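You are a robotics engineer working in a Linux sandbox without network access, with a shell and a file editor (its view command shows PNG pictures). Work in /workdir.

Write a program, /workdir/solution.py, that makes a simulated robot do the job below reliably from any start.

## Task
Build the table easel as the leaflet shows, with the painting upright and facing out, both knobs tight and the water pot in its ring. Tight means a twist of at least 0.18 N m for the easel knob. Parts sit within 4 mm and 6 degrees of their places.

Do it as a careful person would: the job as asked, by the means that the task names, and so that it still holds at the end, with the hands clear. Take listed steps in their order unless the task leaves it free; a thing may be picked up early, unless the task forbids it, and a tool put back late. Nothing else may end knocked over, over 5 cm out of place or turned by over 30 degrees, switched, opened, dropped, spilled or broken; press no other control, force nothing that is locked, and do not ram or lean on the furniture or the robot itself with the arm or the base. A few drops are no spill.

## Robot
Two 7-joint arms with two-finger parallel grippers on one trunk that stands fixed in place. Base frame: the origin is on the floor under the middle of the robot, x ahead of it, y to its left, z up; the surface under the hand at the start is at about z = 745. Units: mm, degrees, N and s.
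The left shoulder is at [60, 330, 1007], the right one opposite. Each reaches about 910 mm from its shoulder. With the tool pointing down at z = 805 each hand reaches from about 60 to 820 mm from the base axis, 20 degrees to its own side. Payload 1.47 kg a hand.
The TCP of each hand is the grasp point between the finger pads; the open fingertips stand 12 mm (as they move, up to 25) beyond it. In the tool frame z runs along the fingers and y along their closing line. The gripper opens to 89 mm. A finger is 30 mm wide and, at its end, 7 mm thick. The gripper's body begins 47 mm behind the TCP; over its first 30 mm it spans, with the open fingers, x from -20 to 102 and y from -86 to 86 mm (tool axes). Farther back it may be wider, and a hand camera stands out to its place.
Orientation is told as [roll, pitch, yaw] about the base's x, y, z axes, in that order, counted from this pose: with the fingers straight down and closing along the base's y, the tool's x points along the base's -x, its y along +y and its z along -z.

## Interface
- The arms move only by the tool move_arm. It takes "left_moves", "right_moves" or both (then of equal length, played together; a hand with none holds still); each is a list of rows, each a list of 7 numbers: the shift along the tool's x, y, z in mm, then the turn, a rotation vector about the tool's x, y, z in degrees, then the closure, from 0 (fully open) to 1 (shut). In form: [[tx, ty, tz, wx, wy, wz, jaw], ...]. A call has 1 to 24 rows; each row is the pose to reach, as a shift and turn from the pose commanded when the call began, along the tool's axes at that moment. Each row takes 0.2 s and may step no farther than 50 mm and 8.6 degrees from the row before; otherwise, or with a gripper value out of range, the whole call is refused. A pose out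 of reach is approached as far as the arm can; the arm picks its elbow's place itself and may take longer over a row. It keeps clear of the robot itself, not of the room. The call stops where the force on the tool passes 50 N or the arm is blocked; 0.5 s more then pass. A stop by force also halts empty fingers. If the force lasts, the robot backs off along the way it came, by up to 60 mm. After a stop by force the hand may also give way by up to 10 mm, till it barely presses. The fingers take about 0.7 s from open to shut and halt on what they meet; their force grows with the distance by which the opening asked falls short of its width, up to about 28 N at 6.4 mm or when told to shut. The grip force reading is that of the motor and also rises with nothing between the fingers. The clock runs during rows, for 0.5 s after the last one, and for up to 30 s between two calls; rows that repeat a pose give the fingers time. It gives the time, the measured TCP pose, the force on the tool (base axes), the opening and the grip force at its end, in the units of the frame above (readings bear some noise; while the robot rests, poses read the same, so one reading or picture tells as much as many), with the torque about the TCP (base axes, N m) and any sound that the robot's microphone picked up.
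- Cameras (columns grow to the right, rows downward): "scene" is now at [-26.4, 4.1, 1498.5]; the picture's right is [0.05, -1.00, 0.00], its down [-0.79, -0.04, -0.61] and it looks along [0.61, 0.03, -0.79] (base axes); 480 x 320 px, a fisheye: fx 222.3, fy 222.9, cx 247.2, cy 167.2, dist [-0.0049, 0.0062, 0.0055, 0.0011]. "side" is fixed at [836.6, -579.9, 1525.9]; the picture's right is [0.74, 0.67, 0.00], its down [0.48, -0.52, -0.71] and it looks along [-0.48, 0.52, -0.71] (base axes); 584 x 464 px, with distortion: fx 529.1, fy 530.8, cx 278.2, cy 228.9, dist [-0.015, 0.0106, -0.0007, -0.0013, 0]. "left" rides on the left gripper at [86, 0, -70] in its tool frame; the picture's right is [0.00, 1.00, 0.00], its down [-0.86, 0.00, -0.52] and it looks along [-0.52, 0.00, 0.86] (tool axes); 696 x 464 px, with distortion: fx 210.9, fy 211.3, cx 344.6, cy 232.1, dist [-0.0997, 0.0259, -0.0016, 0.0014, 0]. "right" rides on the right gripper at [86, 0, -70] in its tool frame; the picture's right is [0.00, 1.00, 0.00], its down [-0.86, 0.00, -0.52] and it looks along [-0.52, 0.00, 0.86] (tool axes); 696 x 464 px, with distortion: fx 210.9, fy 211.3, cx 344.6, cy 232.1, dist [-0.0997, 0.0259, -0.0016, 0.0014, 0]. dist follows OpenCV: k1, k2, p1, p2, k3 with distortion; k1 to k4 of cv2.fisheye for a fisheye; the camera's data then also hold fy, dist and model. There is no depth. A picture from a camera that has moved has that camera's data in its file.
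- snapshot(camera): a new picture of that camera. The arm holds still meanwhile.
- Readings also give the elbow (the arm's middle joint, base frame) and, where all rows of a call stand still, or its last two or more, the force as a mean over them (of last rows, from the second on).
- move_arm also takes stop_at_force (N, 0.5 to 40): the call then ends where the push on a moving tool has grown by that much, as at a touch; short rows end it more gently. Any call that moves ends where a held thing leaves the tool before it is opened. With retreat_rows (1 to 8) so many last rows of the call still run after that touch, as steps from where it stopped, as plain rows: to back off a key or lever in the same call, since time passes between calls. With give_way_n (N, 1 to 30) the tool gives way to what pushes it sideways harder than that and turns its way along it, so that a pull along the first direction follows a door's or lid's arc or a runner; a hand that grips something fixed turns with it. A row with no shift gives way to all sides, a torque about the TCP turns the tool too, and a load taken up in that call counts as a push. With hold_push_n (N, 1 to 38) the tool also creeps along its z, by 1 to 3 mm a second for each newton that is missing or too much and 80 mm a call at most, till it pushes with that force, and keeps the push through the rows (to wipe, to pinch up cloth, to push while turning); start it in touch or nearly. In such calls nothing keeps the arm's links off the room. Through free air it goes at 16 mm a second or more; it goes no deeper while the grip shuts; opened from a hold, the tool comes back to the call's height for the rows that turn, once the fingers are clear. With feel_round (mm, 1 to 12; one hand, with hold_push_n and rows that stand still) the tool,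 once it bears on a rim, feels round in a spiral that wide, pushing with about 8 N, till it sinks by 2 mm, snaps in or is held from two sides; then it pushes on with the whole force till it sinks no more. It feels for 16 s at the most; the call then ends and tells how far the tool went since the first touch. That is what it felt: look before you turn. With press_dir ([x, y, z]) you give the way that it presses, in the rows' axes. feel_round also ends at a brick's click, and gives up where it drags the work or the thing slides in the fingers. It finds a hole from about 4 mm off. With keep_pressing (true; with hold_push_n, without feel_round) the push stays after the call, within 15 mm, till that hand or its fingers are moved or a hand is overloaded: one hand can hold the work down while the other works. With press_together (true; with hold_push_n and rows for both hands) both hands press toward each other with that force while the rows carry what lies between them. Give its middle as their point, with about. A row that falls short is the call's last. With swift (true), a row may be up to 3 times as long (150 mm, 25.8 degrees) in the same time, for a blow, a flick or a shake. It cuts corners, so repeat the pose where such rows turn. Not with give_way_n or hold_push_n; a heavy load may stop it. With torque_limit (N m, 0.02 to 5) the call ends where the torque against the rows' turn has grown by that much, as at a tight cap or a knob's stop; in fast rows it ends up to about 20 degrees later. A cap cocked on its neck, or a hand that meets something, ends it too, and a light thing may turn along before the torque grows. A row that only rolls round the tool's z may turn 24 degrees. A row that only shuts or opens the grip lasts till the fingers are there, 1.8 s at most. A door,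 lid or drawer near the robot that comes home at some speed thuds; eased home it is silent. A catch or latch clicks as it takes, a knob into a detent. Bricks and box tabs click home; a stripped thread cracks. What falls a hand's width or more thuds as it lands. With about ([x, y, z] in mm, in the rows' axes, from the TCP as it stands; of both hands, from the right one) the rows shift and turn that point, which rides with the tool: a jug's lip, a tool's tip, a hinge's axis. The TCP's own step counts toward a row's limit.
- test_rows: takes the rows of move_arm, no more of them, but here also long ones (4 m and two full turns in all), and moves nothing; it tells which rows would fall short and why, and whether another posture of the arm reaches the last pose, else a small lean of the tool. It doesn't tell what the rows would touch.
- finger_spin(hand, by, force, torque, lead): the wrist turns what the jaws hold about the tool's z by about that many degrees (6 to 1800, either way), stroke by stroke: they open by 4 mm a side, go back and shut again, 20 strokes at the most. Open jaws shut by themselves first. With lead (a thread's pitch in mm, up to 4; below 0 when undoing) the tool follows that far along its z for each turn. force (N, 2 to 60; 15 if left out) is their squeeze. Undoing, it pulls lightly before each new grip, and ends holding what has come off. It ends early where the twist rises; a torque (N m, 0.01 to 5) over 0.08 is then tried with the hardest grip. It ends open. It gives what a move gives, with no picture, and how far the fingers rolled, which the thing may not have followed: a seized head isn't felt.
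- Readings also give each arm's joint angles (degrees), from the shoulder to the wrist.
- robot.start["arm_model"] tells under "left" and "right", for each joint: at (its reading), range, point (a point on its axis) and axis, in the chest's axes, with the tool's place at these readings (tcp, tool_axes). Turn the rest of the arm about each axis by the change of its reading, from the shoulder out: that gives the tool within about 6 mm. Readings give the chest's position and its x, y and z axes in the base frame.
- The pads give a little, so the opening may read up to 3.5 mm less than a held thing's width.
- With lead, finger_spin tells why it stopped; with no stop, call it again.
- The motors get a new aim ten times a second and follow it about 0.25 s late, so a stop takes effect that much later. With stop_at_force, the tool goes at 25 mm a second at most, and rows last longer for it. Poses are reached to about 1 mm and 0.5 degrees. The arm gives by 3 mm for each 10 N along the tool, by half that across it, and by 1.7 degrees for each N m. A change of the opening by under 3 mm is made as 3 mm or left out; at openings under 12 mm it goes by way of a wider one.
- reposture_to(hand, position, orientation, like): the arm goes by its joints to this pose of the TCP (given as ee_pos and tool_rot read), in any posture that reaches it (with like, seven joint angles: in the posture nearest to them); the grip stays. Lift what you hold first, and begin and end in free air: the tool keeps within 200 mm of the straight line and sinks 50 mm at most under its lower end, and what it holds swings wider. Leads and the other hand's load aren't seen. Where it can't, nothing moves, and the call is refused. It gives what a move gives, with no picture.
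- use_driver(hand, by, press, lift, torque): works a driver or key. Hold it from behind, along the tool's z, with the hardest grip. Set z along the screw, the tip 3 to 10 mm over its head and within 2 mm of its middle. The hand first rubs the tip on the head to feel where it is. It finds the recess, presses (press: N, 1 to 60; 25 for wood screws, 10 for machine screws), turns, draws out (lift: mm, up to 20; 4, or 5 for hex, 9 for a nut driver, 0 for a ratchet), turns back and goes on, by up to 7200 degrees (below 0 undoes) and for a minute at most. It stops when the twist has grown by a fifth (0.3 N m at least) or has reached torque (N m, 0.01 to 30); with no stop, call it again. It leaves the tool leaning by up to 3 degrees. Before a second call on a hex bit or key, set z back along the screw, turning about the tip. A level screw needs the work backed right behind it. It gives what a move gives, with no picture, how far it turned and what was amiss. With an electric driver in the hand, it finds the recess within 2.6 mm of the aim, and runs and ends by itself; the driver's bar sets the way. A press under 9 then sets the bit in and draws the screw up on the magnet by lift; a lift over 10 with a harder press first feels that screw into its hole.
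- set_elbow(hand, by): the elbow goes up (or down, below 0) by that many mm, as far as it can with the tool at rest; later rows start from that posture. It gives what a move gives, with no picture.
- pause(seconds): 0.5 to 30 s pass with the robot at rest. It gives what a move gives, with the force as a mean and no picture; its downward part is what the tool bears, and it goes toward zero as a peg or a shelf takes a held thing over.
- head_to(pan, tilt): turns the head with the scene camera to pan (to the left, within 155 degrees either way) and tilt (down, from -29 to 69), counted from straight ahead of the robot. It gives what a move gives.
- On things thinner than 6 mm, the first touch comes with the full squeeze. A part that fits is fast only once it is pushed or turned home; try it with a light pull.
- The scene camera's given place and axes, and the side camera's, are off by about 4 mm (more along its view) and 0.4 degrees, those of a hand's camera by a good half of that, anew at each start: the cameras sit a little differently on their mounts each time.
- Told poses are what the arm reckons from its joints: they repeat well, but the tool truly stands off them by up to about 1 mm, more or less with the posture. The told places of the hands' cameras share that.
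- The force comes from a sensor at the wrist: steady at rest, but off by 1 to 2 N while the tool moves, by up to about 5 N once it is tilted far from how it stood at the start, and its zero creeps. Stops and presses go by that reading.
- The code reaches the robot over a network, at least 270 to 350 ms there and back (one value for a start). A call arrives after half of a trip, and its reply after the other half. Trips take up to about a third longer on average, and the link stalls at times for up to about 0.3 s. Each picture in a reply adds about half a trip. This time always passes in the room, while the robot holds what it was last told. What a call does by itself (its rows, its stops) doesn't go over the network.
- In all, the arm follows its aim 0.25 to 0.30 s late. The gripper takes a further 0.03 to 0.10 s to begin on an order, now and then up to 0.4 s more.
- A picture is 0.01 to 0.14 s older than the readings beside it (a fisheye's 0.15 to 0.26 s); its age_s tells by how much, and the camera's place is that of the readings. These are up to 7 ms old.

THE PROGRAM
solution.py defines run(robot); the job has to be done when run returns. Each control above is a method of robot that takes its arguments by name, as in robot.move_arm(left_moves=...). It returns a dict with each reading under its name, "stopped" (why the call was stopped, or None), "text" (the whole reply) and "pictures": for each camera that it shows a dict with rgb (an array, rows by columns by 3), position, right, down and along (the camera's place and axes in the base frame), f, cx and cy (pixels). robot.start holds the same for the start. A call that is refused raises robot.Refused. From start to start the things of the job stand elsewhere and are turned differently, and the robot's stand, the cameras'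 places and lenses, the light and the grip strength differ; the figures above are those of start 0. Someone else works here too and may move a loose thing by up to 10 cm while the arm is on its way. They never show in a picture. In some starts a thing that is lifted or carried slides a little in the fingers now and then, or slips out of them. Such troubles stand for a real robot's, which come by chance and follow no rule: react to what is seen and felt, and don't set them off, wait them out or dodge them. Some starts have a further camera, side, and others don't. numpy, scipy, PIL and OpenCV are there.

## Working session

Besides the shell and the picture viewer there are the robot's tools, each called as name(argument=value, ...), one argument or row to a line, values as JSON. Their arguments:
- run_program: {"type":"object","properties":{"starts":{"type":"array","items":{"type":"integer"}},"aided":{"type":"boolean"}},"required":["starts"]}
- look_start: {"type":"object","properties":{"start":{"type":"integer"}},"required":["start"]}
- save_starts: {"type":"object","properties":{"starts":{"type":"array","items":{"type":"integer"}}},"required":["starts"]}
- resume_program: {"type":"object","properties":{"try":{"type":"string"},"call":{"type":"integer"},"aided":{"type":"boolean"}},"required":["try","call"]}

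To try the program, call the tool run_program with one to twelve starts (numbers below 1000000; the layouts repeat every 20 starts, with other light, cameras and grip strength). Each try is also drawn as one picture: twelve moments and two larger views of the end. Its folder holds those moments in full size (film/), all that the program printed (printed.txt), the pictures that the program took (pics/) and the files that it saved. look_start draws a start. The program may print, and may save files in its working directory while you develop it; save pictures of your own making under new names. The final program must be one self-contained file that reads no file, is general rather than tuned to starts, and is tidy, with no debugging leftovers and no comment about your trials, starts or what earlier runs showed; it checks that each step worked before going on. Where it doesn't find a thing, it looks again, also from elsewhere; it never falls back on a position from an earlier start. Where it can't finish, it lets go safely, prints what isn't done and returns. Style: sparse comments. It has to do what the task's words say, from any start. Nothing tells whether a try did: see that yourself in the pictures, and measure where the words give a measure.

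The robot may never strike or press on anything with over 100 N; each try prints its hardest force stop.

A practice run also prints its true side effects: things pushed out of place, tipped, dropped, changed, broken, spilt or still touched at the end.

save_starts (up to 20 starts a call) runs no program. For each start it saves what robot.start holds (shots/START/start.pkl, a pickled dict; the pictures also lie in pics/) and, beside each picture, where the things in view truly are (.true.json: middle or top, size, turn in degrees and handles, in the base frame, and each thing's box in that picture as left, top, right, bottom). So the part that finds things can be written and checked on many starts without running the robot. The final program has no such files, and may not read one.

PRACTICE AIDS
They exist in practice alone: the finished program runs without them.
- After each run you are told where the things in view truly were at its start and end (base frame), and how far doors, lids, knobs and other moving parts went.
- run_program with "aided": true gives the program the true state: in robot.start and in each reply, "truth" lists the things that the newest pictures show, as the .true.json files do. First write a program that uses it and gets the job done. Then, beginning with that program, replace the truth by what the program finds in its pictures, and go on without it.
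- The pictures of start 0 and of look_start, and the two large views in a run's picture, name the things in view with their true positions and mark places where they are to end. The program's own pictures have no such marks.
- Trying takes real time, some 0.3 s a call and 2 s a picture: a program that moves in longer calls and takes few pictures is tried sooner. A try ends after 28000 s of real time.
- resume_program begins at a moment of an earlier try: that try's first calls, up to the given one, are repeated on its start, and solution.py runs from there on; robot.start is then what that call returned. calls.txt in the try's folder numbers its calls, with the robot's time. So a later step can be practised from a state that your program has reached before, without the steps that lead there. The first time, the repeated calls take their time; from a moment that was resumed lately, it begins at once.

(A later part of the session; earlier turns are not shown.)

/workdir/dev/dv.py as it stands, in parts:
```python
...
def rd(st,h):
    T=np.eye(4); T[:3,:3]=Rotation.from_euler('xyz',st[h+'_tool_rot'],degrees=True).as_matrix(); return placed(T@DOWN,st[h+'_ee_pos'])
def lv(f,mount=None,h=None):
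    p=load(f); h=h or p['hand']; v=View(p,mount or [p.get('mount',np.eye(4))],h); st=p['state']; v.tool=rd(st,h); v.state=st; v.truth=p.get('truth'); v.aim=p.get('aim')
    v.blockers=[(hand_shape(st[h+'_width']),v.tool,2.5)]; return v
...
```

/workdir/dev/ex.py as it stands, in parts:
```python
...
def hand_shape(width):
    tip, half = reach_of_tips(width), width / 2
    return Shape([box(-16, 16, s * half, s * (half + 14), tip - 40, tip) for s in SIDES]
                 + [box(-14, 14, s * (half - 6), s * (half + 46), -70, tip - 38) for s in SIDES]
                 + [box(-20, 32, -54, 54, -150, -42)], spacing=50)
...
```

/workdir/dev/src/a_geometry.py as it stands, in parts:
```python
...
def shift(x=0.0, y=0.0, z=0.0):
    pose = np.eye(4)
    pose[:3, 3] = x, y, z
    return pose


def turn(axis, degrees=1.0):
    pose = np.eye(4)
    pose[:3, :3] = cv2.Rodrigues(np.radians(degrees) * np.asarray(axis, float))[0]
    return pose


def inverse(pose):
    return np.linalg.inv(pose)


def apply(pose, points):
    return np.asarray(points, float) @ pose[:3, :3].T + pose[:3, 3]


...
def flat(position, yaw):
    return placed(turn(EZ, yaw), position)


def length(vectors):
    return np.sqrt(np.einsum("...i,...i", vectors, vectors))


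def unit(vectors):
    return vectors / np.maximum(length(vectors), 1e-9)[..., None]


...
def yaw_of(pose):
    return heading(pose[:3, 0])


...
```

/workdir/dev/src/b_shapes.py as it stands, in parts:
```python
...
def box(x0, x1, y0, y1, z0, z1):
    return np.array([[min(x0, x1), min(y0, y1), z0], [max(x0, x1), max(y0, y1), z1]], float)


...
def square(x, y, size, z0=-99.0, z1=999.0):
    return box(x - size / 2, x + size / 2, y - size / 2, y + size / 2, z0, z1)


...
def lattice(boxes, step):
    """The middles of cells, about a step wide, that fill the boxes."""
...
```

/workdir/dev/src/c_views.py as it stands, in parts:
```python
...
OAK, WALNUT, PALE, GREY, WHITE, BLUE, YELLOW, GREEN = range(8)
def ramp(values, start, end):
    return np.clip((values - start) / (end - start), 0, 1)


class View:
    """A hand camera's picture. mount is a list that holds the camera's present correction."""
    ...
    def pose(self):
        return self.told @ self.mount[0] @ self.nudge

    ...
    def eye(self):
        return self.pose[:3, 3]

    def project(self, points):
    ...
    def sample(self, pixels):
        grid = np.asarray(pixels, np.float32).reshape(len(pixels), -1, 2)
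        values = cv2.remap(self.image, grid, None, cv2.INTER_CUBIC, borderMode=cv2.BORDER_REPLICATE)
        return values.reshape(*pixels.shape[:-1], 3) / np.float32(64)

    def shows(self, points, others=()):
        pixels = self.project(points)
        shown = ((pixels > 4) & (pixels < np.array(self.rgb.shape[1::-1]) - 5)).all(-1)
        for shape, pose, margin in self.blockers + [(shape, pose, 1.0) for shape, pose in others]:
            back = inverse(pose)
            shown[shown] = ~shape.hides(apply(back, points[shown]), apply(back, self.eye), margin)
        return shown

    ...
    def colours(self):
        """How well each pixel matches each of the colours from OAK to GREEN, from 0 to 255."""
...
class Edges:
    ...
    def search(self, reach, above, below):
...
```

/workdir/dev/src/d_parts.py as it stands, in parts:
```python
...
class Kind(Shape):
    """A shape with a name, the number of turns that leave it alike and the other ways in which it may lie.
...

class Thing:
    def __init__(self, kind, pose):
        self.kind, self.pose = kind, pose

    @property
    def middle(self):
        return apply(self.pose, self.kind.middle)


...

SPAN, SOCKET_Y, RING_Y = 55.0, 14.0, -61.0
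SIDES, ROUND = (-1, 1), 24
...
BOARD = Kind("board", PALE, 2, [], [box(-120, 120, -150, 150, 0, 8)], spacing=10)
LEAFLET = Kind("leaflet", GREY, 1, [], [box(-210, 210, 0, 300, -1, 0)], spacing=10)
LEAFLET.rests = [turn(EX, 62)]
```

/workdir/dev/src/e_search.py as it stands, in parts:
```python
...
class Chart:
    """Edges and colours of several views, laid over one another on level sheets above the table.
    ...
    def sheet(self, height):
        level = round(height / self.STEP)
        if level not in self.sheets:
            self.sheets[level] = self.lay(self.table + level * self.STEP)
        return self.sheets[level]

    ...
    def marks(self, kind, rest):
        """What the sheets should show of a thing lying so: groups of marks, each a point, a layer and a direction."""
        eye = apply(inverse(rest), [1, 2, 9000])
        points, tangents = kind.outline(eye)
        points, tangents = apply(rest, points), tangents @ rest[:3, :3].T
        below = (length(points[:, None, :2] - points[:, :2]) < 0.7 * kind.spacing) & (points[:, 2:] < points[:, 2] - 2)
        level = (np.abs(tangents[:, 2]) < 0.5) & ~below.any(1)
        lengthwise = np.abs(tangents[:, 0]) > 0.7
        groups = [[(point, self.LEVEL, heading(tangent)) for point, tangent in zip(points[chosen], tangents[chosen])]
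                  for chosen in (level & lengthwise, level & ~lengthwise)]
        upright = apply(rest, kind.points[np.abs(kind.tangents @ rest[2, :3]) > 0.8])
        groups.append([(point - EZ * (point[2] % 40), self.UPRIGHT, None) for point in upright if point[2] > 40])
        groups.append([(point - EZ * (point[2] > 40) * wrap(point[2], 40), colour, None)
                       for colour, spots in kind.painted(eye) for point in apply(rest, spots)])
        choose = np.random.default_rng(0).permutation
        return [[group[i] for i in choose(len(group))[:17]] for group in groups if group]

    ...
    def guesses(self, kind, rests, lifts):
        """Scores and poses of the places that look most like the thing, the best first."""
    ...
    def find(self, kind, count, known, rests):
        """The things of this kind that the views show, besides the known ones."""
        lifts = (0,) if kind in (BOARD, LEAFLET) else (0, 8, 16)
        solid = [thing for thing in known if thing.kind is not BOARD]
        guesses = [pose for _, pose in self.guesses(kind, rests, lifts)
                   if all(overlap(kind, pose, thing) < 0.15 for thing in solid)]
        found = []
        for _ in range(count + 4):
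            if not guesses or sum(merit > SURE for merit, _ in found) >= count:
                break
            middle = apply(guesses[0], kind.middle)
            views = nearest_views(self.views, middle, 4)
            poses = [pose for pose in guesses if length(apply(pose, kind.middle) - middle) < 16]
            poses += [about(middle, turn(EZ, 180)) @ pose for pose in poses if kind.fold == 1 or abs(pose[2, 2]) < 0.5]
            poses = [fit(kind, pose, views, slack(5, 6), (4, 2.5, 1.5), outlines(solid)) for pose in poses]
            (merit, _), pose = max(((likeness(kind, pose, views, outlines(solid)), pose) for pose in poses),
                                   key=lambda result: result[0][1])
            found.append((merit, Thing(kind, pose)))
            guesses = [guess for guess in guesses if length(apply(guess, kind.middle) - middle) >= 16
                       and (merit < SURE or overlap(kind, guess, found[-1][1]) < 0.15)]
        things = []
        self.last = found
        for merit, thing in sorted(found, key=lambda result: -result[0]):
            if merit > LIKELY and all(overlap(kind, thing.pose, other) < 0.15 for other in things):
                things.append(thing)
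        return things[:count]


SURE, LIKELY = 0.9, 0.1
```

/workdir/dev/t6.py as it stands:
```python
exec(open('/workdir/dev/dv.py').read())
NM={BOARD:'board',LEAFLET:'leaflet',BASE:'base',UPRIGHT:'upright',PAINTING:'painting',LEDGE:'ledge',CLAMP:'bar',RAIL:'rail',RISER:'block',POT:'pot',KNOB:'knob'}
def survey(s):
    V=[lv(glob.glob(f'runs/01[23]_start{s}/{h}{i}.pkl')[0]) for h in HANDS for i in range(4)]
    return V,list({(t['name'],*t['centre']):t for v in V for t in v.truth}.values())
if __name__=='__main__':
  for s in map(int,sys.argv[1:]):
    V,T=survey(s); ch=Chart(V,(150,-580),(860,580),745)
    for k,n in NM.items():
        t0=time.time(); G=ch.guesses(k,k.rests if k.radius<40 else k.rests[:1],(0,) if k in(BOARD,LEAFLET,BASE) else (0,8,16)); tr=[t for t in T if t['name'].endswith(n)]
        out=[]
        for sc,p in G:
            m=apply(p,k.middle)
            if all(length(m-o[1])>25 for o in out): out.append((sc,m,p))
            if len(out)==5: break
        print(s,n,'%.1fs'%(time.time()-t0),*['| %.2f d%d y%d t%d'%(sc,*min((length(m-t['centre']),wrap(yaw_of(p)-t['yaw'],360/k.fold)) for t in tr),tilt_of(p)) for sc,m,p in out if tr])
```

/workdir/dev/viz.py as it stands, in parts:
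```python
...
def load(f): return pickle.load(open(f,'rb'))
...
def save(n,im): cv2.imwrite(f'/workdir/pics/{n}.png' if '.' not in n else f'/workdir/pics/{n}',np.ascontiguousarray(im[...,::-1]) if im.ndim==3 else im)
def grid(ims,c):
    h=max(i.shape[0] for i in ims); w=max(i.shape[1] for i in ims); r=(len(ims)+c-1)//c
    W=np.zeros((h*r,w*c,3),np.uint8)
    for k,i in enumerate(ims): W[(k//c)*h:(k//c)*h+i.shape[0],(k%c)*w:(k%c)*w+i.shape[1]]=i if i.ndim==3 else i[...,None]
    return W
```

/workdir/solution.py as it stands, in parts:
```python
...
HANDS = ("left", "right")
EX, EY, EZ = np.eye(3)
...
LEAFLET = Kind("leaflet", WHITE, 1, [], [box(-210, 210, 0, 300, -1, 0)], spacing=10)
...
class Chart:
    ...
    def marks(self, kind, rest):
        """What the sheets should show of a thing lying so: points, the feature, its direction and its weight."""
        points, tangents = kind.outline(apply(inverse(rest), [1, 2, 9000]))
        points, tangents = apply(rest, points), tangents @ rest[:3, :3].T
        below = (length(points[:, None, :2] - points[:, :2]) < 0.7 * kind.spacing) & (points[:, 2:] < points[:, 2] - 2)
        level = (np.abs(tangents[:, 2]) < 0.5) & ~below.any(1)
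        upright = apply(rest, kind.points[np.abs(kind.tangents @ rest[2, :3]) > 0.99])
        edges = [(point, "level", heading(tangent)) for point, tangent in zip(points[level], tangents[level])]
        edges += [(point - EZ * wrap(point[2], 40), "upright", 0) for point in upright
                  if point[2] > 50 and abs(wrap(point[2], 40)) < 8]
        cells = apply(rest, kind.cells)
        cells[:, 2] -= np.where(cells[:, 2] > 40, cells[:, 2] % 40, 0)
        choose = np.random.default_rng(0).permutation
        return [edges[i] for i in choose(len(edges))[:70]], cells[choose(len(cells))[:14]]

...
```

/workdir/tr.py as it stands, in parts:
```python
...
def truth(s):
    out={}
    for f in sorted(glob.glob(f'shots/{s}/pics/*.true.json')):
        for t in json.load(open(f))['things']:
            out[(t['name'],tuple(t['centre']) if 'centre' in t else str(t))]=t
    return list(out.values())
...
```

```bash
cd /workdir; cat dev/viz.py; python3 - <<'E'
import sys,pickle,glob,cv2,numpy as np
ims=[]
for s in (3,16):
    row=[pickle.load(open(glob.glob(f'runs/01[23]_start{s}/{h}{i}.pkl')[0],'rb'))['rgb'][:330] for h,i in (('left',3),('right',1))]
    ims.append(np.hstack(row))
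cv2.imwrite('pics/ov.png',np.vstack(ims)[...,::-1])
E
```

```text
import numpy as np, cv2, pickle, sys, json
def load(f): return pickle.load(open(f,'rb'))
def loadpic(f):
    p=json.load(open(f[:-4]+'.json')); p={k:(np.array(v) if isinstance(v,list) else v) for k,v in p.items()}
    p['rgb']=cv2.imread(f)[:,:,::-1].copy(); return p
def project(p,X):
    X=np.asarray(X,float); d=X-p['position']
    x,y,z=d@p['right'],d@p['down'],d@p['along']
    k=p['dist']
    if p['model']=='fisheye':
        r=np.hypot(x,y)+1e-9; th=np.arctan2(r,z); t2=th*th
        s=th*(1+t2*(k[0]+t2*(k[1]+t2*(k[2]+t2*k[3]))))/r
        a,b=x*s,y*s
    else:
        z=np.maximum(z,1e-3)
        x,y=x/z,y/z; r2=x*x+y*y; s=1+r2*(k[0]+r2*(k[1]+r2*k[4]))
        a=x*s+2*k[2]*x*y+k[3]*(r2+2*x*x); b=y*s+k[2]*(r2+2*y*y)+2*k[3]*x*y
    return np.stack([p['cx']+p['f']*a,p['cy']+p['fy']*b],-1)
def rect(p,o,eu,ev,w,h,s):
    u,v=np.meshgrid((np.arange(int(w*s))+.5)/s,(np.arange(int(h*s))+.5)/s)
    X=np.array(o,float)+u[...,None]*np.array(eu,float)+v[...,None]*np.array(ev,float)
    q=project(p,X).astype(np.float32)
    return cv2.remap(p['rgb'],q[...,0],q[...,1],cv2.INTER_CUBIC)
def save(n,im): cv2.imwrite(f'/workdir/pics/{n}.png' if '.' not in n else f'/workdir/pics/{n}',np.ascontiguousarray(im[...,::-1]) if im.ndim==3 else im)
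def grid(ims,c):
    h=max(i.shape[0] for i in ims); w=max(i.shape[1] for i in ims); r=(len(ims)+c-1)//c
    W=np.zeros((h*r,w*c,3),np.uint8)
    for k,i in enumerate(ims): W[(k//c)*h:(k//c)*h+i.shape[0],(k%c)*w:(k%c)*w+i.shape[1]]=i if i.ndim==3 else i[...,None]
    return W
```

View /workdir/pics/ov.png

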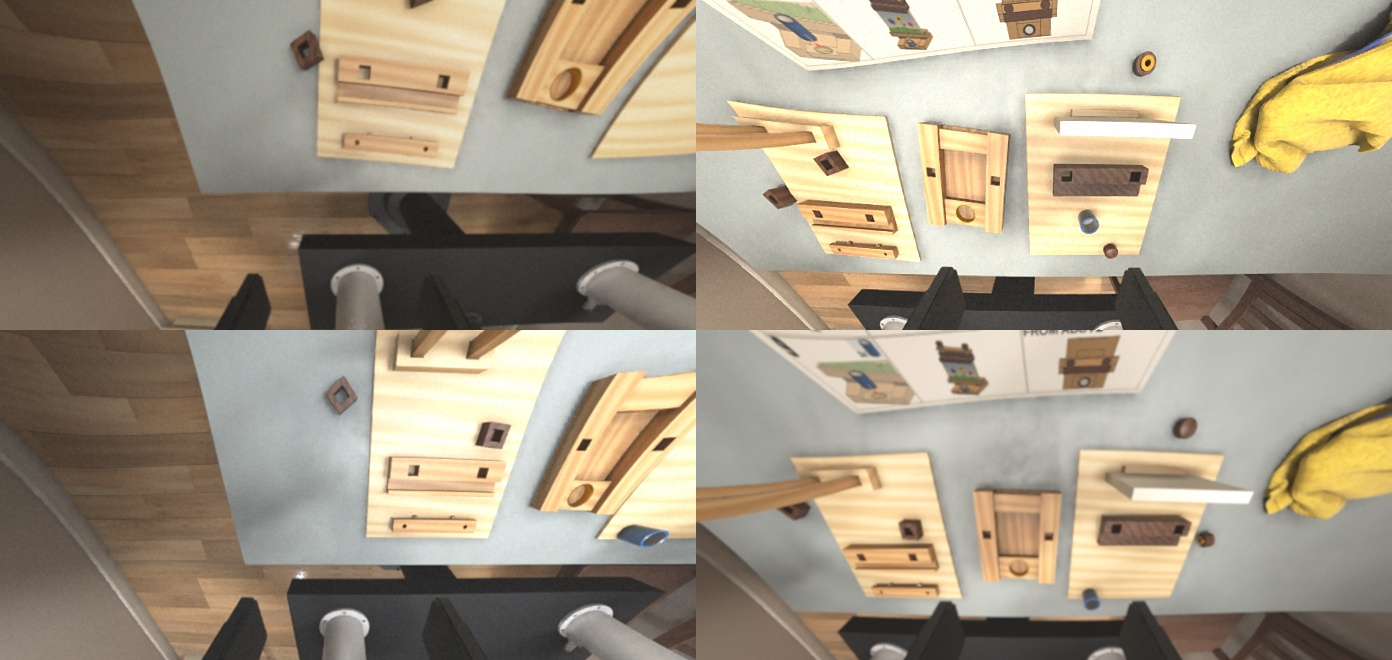

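```bash
cd /workdir; df -h . | tail -1; du -sh runs; cat > dev/t8.py <<'E'
exec(open('/workdir/dev/t6.py').read().split("if __name__")[0])
def grey(v):
    pixels = v.image[:len(v.image) // 2:4, ::4].reshape(-1, 3) / 64
    brightness, saturation = pixels.mean(1), np.ptp(pixels, axis=1) / (pixels.max(1) + 1)
    bright = brightness >= 0.5 * np.percentile(brightness, 90)
    saturation[pixels.max(1) > 250] += 0.2
    return np.median(pixels[bright & (saturation <= np.percentile(saturation[bright], 30))], axis=0)
for s in (2,3,16):
    V,T=survey(s); print(s,*[grey(v).astype(int) for v in V])
for n in 'ris0 risx0 led0 led3 posts0 cla0 cla4 kna0 knb1 pot0'.split():
    v=lv(f'runs/007_start2/{n}.pkl'); print(n,grey(v).astype(int),end=' ')
print()
def posture(S,pose):
    z=pose[:3,2]; fl=pose[:3,3]-247*z; f=unit((fl-S)*[1,1,0])
    for _ in range(4):
        out=unit(f-(f@z)*z); W=fl-76*out; span=length(W-S); line=unit(W-S); up=unit(EZ-line[2]*line)
        a=np.arccos(np.clip((351.2**2+span**2-297.7**2)/(2*351.2*span),-1,1)); E=W-351.2*(np.cos(a)*line-np.sin(a)*up); a+=np.radians(12.75); f=np.cos(a)*line-np.sin(a)*up
    return E,span,np.degrees(np.arccos(f@z)),np.degrees(np.arctan2(np.cross(out,pose[:3,0])@z,out@pose[:3,0]))
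for f in sorted(glob.glob('runs/007_start2/*.pkl'))[::2]:
    v=lv(f); h=v.hand; sg=1 if h=='left' else -1
    E,span,b,r=posture(np.array([60,330*sg,1007.]),v.tool); j=v.state[h+'_joint angles']
    print(f[16:-4],h[0],int(span),'J6',int(b),int(j[5]),'J7',int(-sg*r),int(j[6]),'J5',int(j[4]),'dE',(np.array(v.state[h+'_elbow'])-E).astype(int))
E
python3 dev/t8.py; grep -i -m6 stroke runs/010_start2/printed.txt | cut -c1-330; ls runs/012_start0/pics | head -5; cat runs/012_start0/pics/$(ls runs/012_start0/pics | grep json | head -1) | tr -d ' \n' | cut -c1-600
```

```text
/dev/vda        252G  2.0G   80G   3% /
530M	runs
2 [164 163 151] [193 192 178] [196 195 181] [149 148 137] [203 207 200] [217 221 214] [189 192 187] [191 194 189]
3 [163 163 155] [180 181 172] [154 154 146] [161 161 153] [215 216 204] [209 210 199] [206 205 195] [196 196 186]
16 [173 179 178] [145 149 148] [171 176 175] [171 176 176] [185 186 179] [182 183 176] [171 171 165] [180 181 174]
ris0 [187 186 172] risx0 [177 177 164] led0 [184 183 169] led3 [168 166 154] posts0 [178 177 164] cla0 [196 197 191] cla4 [174 177 172] kna0 [201 204 199] knb1 [150 152 148] pot0 [196 200 195] 
cla0 r 306 J6 43 43 J7 -88 -80 J5 -10 dE [  1 -39  -2]
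cla2 r 297 J6 40 42 J7 -134 -123 J5 -14 dE [  0 -50  -4]
cla4 r 433 J6 69 71 J7 -169 -175 J5 14 dE [ 4 36 -2]
cla6 r 316 J6 42 42 J7 18 21 J5 -3 dE [  0 -13   0]
cla8 r 373 J6 65 69 J7 35 31 J5 43 dE [16 27 -1]
kna1 r 317 J6 60 62 J7 26 24 J5 31 dE [ 9 10  0]
knb0 r 368 J6 39 40 J7 8 -1 J5 14 dE [ 9 43 -3]
knb2 r 358 J6 45 56 J7 48 42 J5 65 dE [33 59 -9]
led1 l 409 J6 65 62 J7 -36 -42 J5 -18 dE [-22 -28  -2]
led3 l 224 J6 16 23 J7 -114 -105 J5 -54 dE [20 51 -5]
led5 l 320 J6 40 52 J7 -32 -64 J5 42 dE [ -41 -151  -45]
posts1 l 527 J6 79 79 J7 -47 -49 J5 2 dE [-6 -7  0]
pot0 r 141 J6 27 28 J7 55 55 J5 -29 dE [ 10 -18  -1]
ris0 l 375 J6 41 41 J7 -58 -63 J5 6 dE [ -5 -21   0]
risd0 l 505 J6 64 65 J7 -51 -56 J5 6 dE [-18 -18  -1]
rish0 l 461 J6 74 74 J7 -58 -53 J5 -5 dE [ 8 24 -1]
riso0 l 535 J6 74 75 J7 -51 -55 J5 6 dE [-16 -16  -1]
risx0 l 390 J6 43 45 J7 -120 -127 J5 23 dE [ -5 -35  -2]
477.1 spin180 [ 435.2  -61.3 1014.9] [   0.     0.1 -179.7] F [-0.2  0.1  0.4] M [-0.01 -0.02  0.01] w 42.0 0.0 fingers rolled: 180.0 strokes: 3 
[ 123.8   29.7 -102.8  111.    29.5   77.8   12.1] {'stopped': None, 't': 477.1, 'fingers rolled': 180.0, 'strokes': 3}
506.9 spin360 [ 434.7  -61.  1014.2] [ -0.7   0.3 179.9] F [ 0.4 -0.2  0.5] M [0.02 0.06 0.01] w 42.0 0.0 fingers rolled: 360.0 strokes: 4 
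[ 125.7   27.7 -103.5  111.9   28.3   76.2   13.6] {'stopped': None, 't': 506.9, 'fingers rolled': 360.0, 'strokes': 4}
536.8 spin360 [ 434.8  -59.9 1013.6] [ -1.3   0.2 179.9] F [-0.2 -0.1  0.3] M [ 0.   -0.04  0.01] w 42.0 0.2 fingers rolled: 360.0 strokes: 4 
[ 126.    27.1 -103.7  112.2   28.3   75.8   13.6] {'stopped': None, 't': 536.8, 'fingers rolled': 360.0, 'strokes': 4}
000_left.json
000_left.png
000_right.json
000_right.png
000_scene.json
{"position":[287.6,120.3,1159.7],"right":[0.0004,1.0,0.0004],"down":[0.8548,-0.0006,0.5189],"along":[0.5189,0.0001,-0.8548],"f":210.9,"cx":344.6,"cy":232.1,"fy":211.3,"dist":[-0.0997,0.0259,-0.0016,0.0014,0],"model":"radial","age_s":0.106}
```

```bash
cd /workdir; cat > dev/t9.py <<'E'
exec(open('/workdir/dev/t6.py').read().split("if __name__")[0])
def startviews(s):
    d=pickle.load(open(f'shots/{s}/start.pkl','rb')); o=[]
    for h in HANDS:
        v=View(d['pictures'][h],[np.eye(4)],h); v.blockers=[(hand_shape(88),rd(d,h),2.5)]; o.append(v)
    return o
if __name__=='__main__':
  for s in map(int,sys.argv[1:]):
    V,T=survey(s); t0=time.time(); W=startviews(s)+[V[1],V[2],V[5]]
    sys.path.insert(0,'.'); from tr import truth
    ch=Chart(W,(450,-500),(1050,600),745); ch.top[:]=1
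    tr=[t for t in T+truth(s) if t['name'].endswith('leaflet')]
    G=ch.guesses(LEAFLET,LEAFLET.rests,(0,))
    P=flat(tr[0]['centre'],tr[0]['yaw'])@shift(0,-96,-133) if tr else np.eye(4)
    print(s,'%.1f'%(time.time()-t0),P[:2,3].astype(int),int(yaw_of(P)),*['| %.2f %s %d'%(sc,(inverse(P)@p)[:2,3].astype(int),yaw_of(inverse(P)@p)) for sc,p in G[:3]])
E
python3 dev/t9.py 0 1 2 3 4 5 6 7 8 9 10 11 13 16 17 18 19
```

```text
0 0.6 [610 -96] -82 | 0.61 [-171   69] 170 | 0.59 [-143  126] -171 | 0.59 [-29 -98] -19
1 0.6 [656  51] -94 | 0.62 [-33  -8] -175 | 0.60 [1 2] -179 | 0.57 [73  4] -179
2 0.5 [706 -36] -72 | 0.59 [-125    0] 160 | 0.59 [-101   -4] 162 | 0.59 [-86   6] 178
3 0.5 [717  31] -86 | 0.60 [39 10] 172 | 0.57 [-8 36] 162 | 0.57 [-107   51] 178
4 0.6 [748 -27] -97 | 0.64 [-11  -1] -176 | 0.60 [-83 -73] -172 | 0.59 [33  1] -176
5 0.5 [ 746 -128] -84 | 0.60 [-110   13] 176 | 0.59 [-1  4] 165 | 0.55 [-182  -23] -169
6 0.6 [702 106] -108 | 0.60 [ 25 -21] -161 | 0.60 [ 66 -11] -161 | 0.58 [-61  34] -156
7 0.6 [792 -34] -91 | 0.59 [-115  -93] -178 | 0.58 [-122   -6] -178 | 0.57 [ 73 -89] 179
8 0.5 [682  36] -91 | 0.62 [16  4] 179 | 0.62 [55 16] 174 | 0.60 [28 69] -171
9 0.5 [663 119] -84 | 0.61 [14 99] 172 | 0.60 [ 2 10] 174 | 0.60 [26  7] 174
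10 0.5 [640 153] -86 | 0.60 [-103   89] -160 | 0.59 [  0 136] 176 | 0.58 [230  95] 172
11 0.5 [666 150] -79 | 0.61 [19 15] 165 | 0.59 [ 22 -15] -174 | 0.58 [-123   28] -163
13 0.5 [685 183] -101 | 0.59 [-76  31] -154 | 0.58 [-33  -9] -168 | 0.57 [162  98] -166
16 0.5 [677 -62] -87 | 0.63 [-12   6] 177 | 0.61 [32 18] 168 | 0.59 [-99  10] 177
17 0.5 [685  53] -91 | 0.60 [-17  -2] 179 | 0.58 [77 71] -178 | 0.57 [18 -4] 179
18 0.5 [637  12] -90 | 0.61 [-72  -5] -179 | 0.59 [  93 -148] -11 | 0.59 [246  88] 164
19 0.6 [658  79] -83 | 0.59 [ 136 -197] -16 | 0.59 [-8  0] 178 | 0.58 [70 12] 166
```

```bash
cd /workdir
python3 - <<'E'
import pickle,cv2,numpy as np
ims=[]
for s in (2,4,7,13):
    d=pickle.load(open(f'shots/{s}/start.pkl','rb'))['pictures']
    ims.append(np.hstack([cv2.resize(d[k]['rgb'],(420,280),interpolation=cv2.INTER_AREA) for k in ('left','right','scene')]))
cv2.imwrite('pics/ov.png',np.vstack(ims)[...,::-1])
E
```

```text
(no output)
```

View /workdir/pics/ov.png

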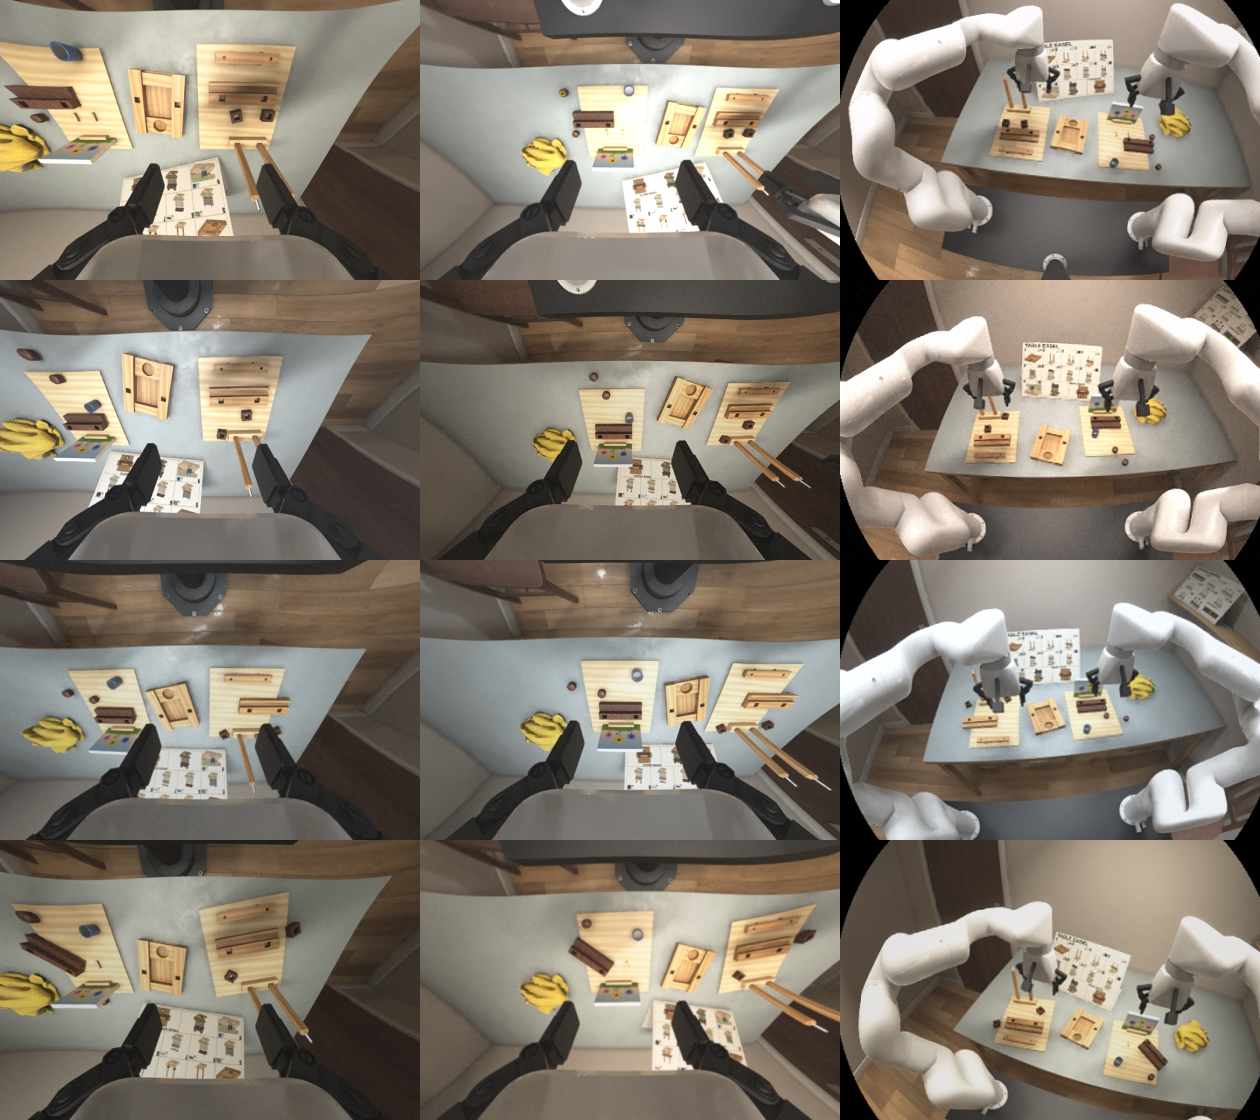

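```bash
cd /workdir; python3 - <<'E'
import re
f='dev/src/e_search.py'; s=open(f).read()
s=s.replace('''        upright = apply(rest, kind.points[np.abs(kind.tangents @ rest[2, :3]) > 0.8])
        groups.append([(point - EZ * (point[2] % 40), self.UPRIGHT, None) for point in upright if point[2] > 40])''','''        upright = apply(rest, kind.points[np.abs(kind.tangents @ rest[2, :3]) > 0.99])
        groups.append([(point - EZ * (point[2] % 40), self.UPRIGHT, None) for point in upright if point[2] > 80])''')
s=s.replace("level = (np.abs(tangents[:, 2]) < 0.5) & ~below.any(1)","level = (np.abs(tangents[:, 2]) < 0.5) & ~below.any(1) & (points[:, 2] < 150)")
s=s.replace("lifts = (0,) if kind in (BOARD, LEAFLET) else (0, 8, 16)","lifts = (0,) if kind is BOARD else (0, 8, 16)")
s=s.replace('''

SURE, LIKELY = 0.9, 0.1
''','''
    def cloth(self):
        """A cover for the large yellow patches, which are not of the kit."""
        patches = cv2.morphologyEx(np.uint8(self.sheet(32)[YELLOW] > 8), cv2.MORPH_OPEN, np.ones((15, 15)))
        places = self.low + self.CELL * (6 * np.argwhere(patches[3::6, 3::6]) + 3)
        cover = [square(x, y, 40, 0, 75) for x, y in places]
        return [Thing(Obstacle(cover), shift(z=self.table))] if cover else []


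def find_leaflet(views):
    """The leaflet leans behind the kit: its foot is a long step from the table's grey up to white."""
    points = np.stack(np.meshgrid(np.arange(500, 980, 3.0), np.arange(-600, 600, 3.0), [TABLE], indexing="ij"), -1)[:, :, 0]
    steps, total = 0, 0.5
    for view in views:
        blue = np.log(np.maximum(view.sample(view.project(points))[..., 2], 5))
        shown = view.shows(points.reshape(-1, 3)).reshape(blue.shape)
        shown &= np.roll(shown, 6, 0) & np.roll(shown, -3, 0)
        rise, over_table = np.roll(blue, -1, 0) - np.roll(blue, 1, 0), np.roll(blue, -1, 0) - np.roll(blue, 6, 0)
        steps, total = steps + shown * (ramp(rise, 0, 0.15) * ramp(over_table, -0.05, 0.08) - 0.3), total + shown
    found = []
    for yaw in np.arange(-40, 41, 1.5):
        end = np.round(70 * turn(EZ, yaw)[1::-1, 1]).astype(int)
        line = cv2.line(np.zeros((141, 141)), (70 - end).tolist(), (70 + end).tolist(), 1)
        score = cv2.filter2D(steps / total, -1, line / line.sum(), borderType=cv2.BORDER_CONSTANT)
        found.append((score.max(), yaw, score.argmax()))
    score, yaw, cell = max(found)
    print(round(score, 2), end=' ')
    return [Thing(LEAFLET, flat(points.reshape(-1, 3)[cell], yaw - 90) @ turn(EX, 62))] if score > 0.15 else []


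SURE, LIKELY = 0.9, 0.1
''')
open(f,'w').write(s)
f='dev/src/d_parts.py'; s=open(f).read()
s=s.replace('''LEAFLET = Kind("leaflet", GREY, 1, [], [box(-210, 210, 0, 300, -1, 0)], spacing=10)
LEAFLET.rests = [turn(EX, 62)]
''','''LEAFLET = Obstacle([box(-235, 235, -10, 305, -200, 10)])
HOLDER = Obstacle([box(-55, 55, -15.5, 15.5, 0, 24)])
SLOT = Obstacle([box(-56, 56, s * 9, s * 17, 0, 18) for s in SIDES])
''')
s=s.replace('''class Thing:''','''class Obstacle(Shape):
    """Boxes to keep clear of."""

    def __init__(self, boxes):
        self.hull = self.opaque = np.array(boxes)
        self.bounds, self.cylinders = np.array([self.hull[:, 0].min(0), self.hull[:, 1].max(0)]), ()


class Thing:''')
s=s.replace("SPAN, SOCKET_Y, RING_Y = 55.0, 14.0, -61.0","TABLE, SPAN, SOCKET_Y, RING_Y = 745.0, 55.0, 14.0, -61.0")
open(f,'w').write(s)
E
cat > dev/t9.py <<'E'
exec(open('/workdir/dev/t6.py').read().split("if __name__")[0])
def startviews(s):
    d=pickle.load(open(f'shots/{s}/start.pkl','rb')); o=[]
    for h in HANDS:
        v=View(d['pictures'][h],[np.eye(4)],h); v.blockers=[(hand_shape(88),rd(d,h),2.5)]; o.append(v)
    return o
if __name__=='__main__':
  for s in map(int,sys.argv[1:]):
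    V,T=survey(s); t0=time.time(); W=startviews(s)+V
    sys.path.insert(0,'.'); from tr import truth
    tr=[t for t in T+truth(s) if t['name'].endswith('leaflet')]
    p=find_leaflet(W)[0].pose
    P=flat(tr[0]['centre'],tr[0]['yaw'])@shift(0,-96,-133) if tr else np.eye(4)
    t1=time.time()-t0; ch=Chart(V,(150,-620),(860,580),745); c=ch.cloth()
    print(s,'%.1f'%t1,P[:2,3].astype(int),int(yaw_of(P)),(inverse(P)@p)[:2,3].astype(int),int(yaw_of(inverse(P)@p)),[(len(x.kind.hull),x.kind.bounds[:,:2].ravel()) for x in c],[t['centre'] for t in T if 'shirt' in t['name']][:1])
E
python3 dev/t9.py 0 1 2 3 4 5 6 7 8 9 10 11 13 16 17 18 19
```

```text
0.36 0 0.5 [610 -96] -82 [-503  319] -48 [(53, array([ 463., -631.,  647., -465.]))] [[555.0, -586.0, 773.0]]
0.26 1 0.4 [656  51] -94 [-14   4] 0 [(54, array([ 463., -631.,  647., -465.]))] [[555.0, -586.0, 773.0]]
0.19 2 0.4 [706 -36] -72 [-424  169] -55 [(54, array([ 517., -631.,  701., -465.]))] [[605.0, -586.0, 773.0]]
0.26 3 0.4 [717  31] -86 [-401   89] -44 [(59, array([ 571., -613.,  737., -429.]))] [[655.0, -536.0, 773.0]]
0.36 4 0.4 [748 -27] -97 [354  86] 5 [(60, array([ 571., -613.,  737., -411.]))] [[655.0, -536.0, 773.0]]
0.28 5 0.4 [ 746 -128] -84 [-549  156] -43 [(30, array([ 571., -631.,  719., -519.]))] [[655.0, -636.0, 773.0]]
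0.19 6 0.4 [702 106] -108 [-284  -78] -20 [(55, array([ 517., -631.,  701., -465.]))] [[605.0, -586.0, 773.0]]
0.28 7 0.4 [792 -34] -91 [-493   14] -34 [(52, array([ 607., -631.,  773., -465.]))] [[705.0, -586.0, 773.0]]
0.31 8 0.4 [682  36] -91 [-38   3] 0 [(27, array([ 517., -631.,  665., -519.]))] [[605.0, -636.0, 773.0]]
0.18 9 0.4 [663 119] -84 [162 -93] -3 [(66, array([ 517., -577.,  701., -375.]))] [[605.0, -486.0, 773.0]]
0.2 10 0.3 [640 153] -86 [445 306] -4 [(54, array([ 463., -577.,  611., -375.]))] [[555.0, -486.0, 773.0]]
0.21 11 0.4 [666 150] -79 [-7  2] 0 [(59, array([ 517., -577.,  683., -375.]))] [[605.0, -486.0, 773.0]]
0.17 13 0.4 [685 183] -101 [257 -47] 8 [(64, array([ 517., -577.,  701., -375.]))] [[605.0, -486.0, 773.0]]
0.18 16 0.4 [677 -62] -87 [-442   71] -35 [(31, array([ 517., -631.,  665., -519.]))] [[605.0, -636.0, 773.0]]
0.11 Traceback (most recent call last):
  File "/workdir/dev/t9.py", line 12, in <module>
    p=find_leaflet(W)[0].pose
      ~~~~~~~~~~~~~~~^^^
IndexError: list index out of range
```

```bash
cd /workdir; cat > dev/t10.py <<'E'
exec(open('/workdir/dev/t9.py').read().split("if __name__=='__main__':\n  for")[0])
points = np.stack(np.meshgrid(np.arange(560, 900, 3.0), np.arange(-450, 450, 3.0), [TABLE], indexing="ij"), -1)[:, :, 0]
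ims=[]
for s in (2,4,7,13,17):
    V,T=survey(s); W=startviews(s)+[V[1],V[5]]
    for v in W: ims.append(np.uint8(np.clip(v.sample(v.project(points))*v.shows(points.reshape(-1,3)).reshape(*points.shape[:2],1),0,255)))
save('ov',grid(ims,4))
E
python3 dev/t10.py
```

```text
(no output)
```

View /workdir/pics/ov.png

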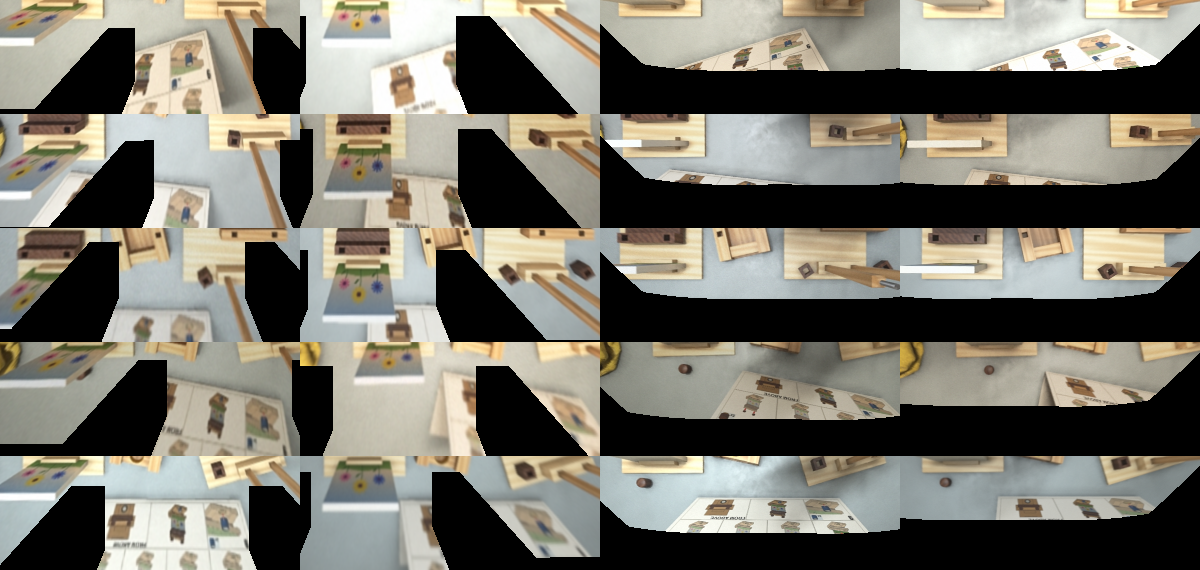

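```bash
cd /workdir; python3 - <<'E'
f='dev/src/e_search.py'; s=open(f).read()
a=s.index('    points = np.stack(np.meshgrid(np.arange(500, 980'); b=s.index('    found = []\n    for yaw in np.arange(-40')
s=s[:a]+'''    points = lattice([box(500, 980, -600, 600, TABLE, TABLE)], 3).reshape(160, 400, 3)
    steps, total = 0, 0.5
    for view in views:
        pixels = np.float32(view.project(points))
        tones, grey = np.log(np.maximum(view.sample(pixels), 5)), cv2.remap(view.colours[..., GREY], pixels, None, 1)
        shown = view.shows(points)
        shown &= np.roll(shown, 5, 0) & np.roll(shown, -3, 0)
        rise = cv2.dilate((np.roll(tones, -1, 0) - np.roll(tones, 1, 0)).min(2), np.ones((3, 1)))
        steps, total = steps + shown * (ramp(rise, 0.02, 0.12) * np.roll(grey, 5, 0) / 255 - 0.2), total + shown
'''+s[b:]
open(f,'w').write(s)
E
sed -i 's/,\[(len(x.kind.hull).*$/)/; s/; ch=Chart(V,(150,-620),(860,580),745); c=ch.cloth()//' dev/t9.py; python3 dev/t9.py 0 1 2 3 4 5 6 7 8 9 10 11 13 16 17 18 19
```

```text
0.56 0 0.5 [610 -96] -82 [7 3] 0
0.7 1 0.5 [656  51] -94 [0 1] 0
0.56 2 0.5 [706 -36] -72 [-1  2] 0
0.47 3 0.5 [717  31] -86 [-6 -2] 1
0.57 4 0.5 [748 -27] -97 [6 2] 0
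0.56 5 0.5 [ 746 -128] -84 [-15   0] 0
0.47 6 0.5 [702 106] -108 [4 4] 0
0.4 7 0.4 [792 -34] -91 [ 0 18] 1
0.68 8 0.5 [682  36] -91 [-3  2] 0
0.63 9 0.4 [663 119] -84 [-1  3] -1
0.67 10 0.4 [640 153] -86 [ 4 -1] 0
0.66 11 0.4 [666 150] -79 [0 2] 0
0.63 13 0.5 [685 183] -101 [-13   2] 0
0.64 16 0.4 [677 -62] -87 [-3  1] 0
0.47 17 0.4 [685  53] -91 [-10   2] 0
0.49 18 0.4 [637  12] -90 [-6  0] -1
0.61 19 0.4 [658  79] -83 [2 1] 0
```

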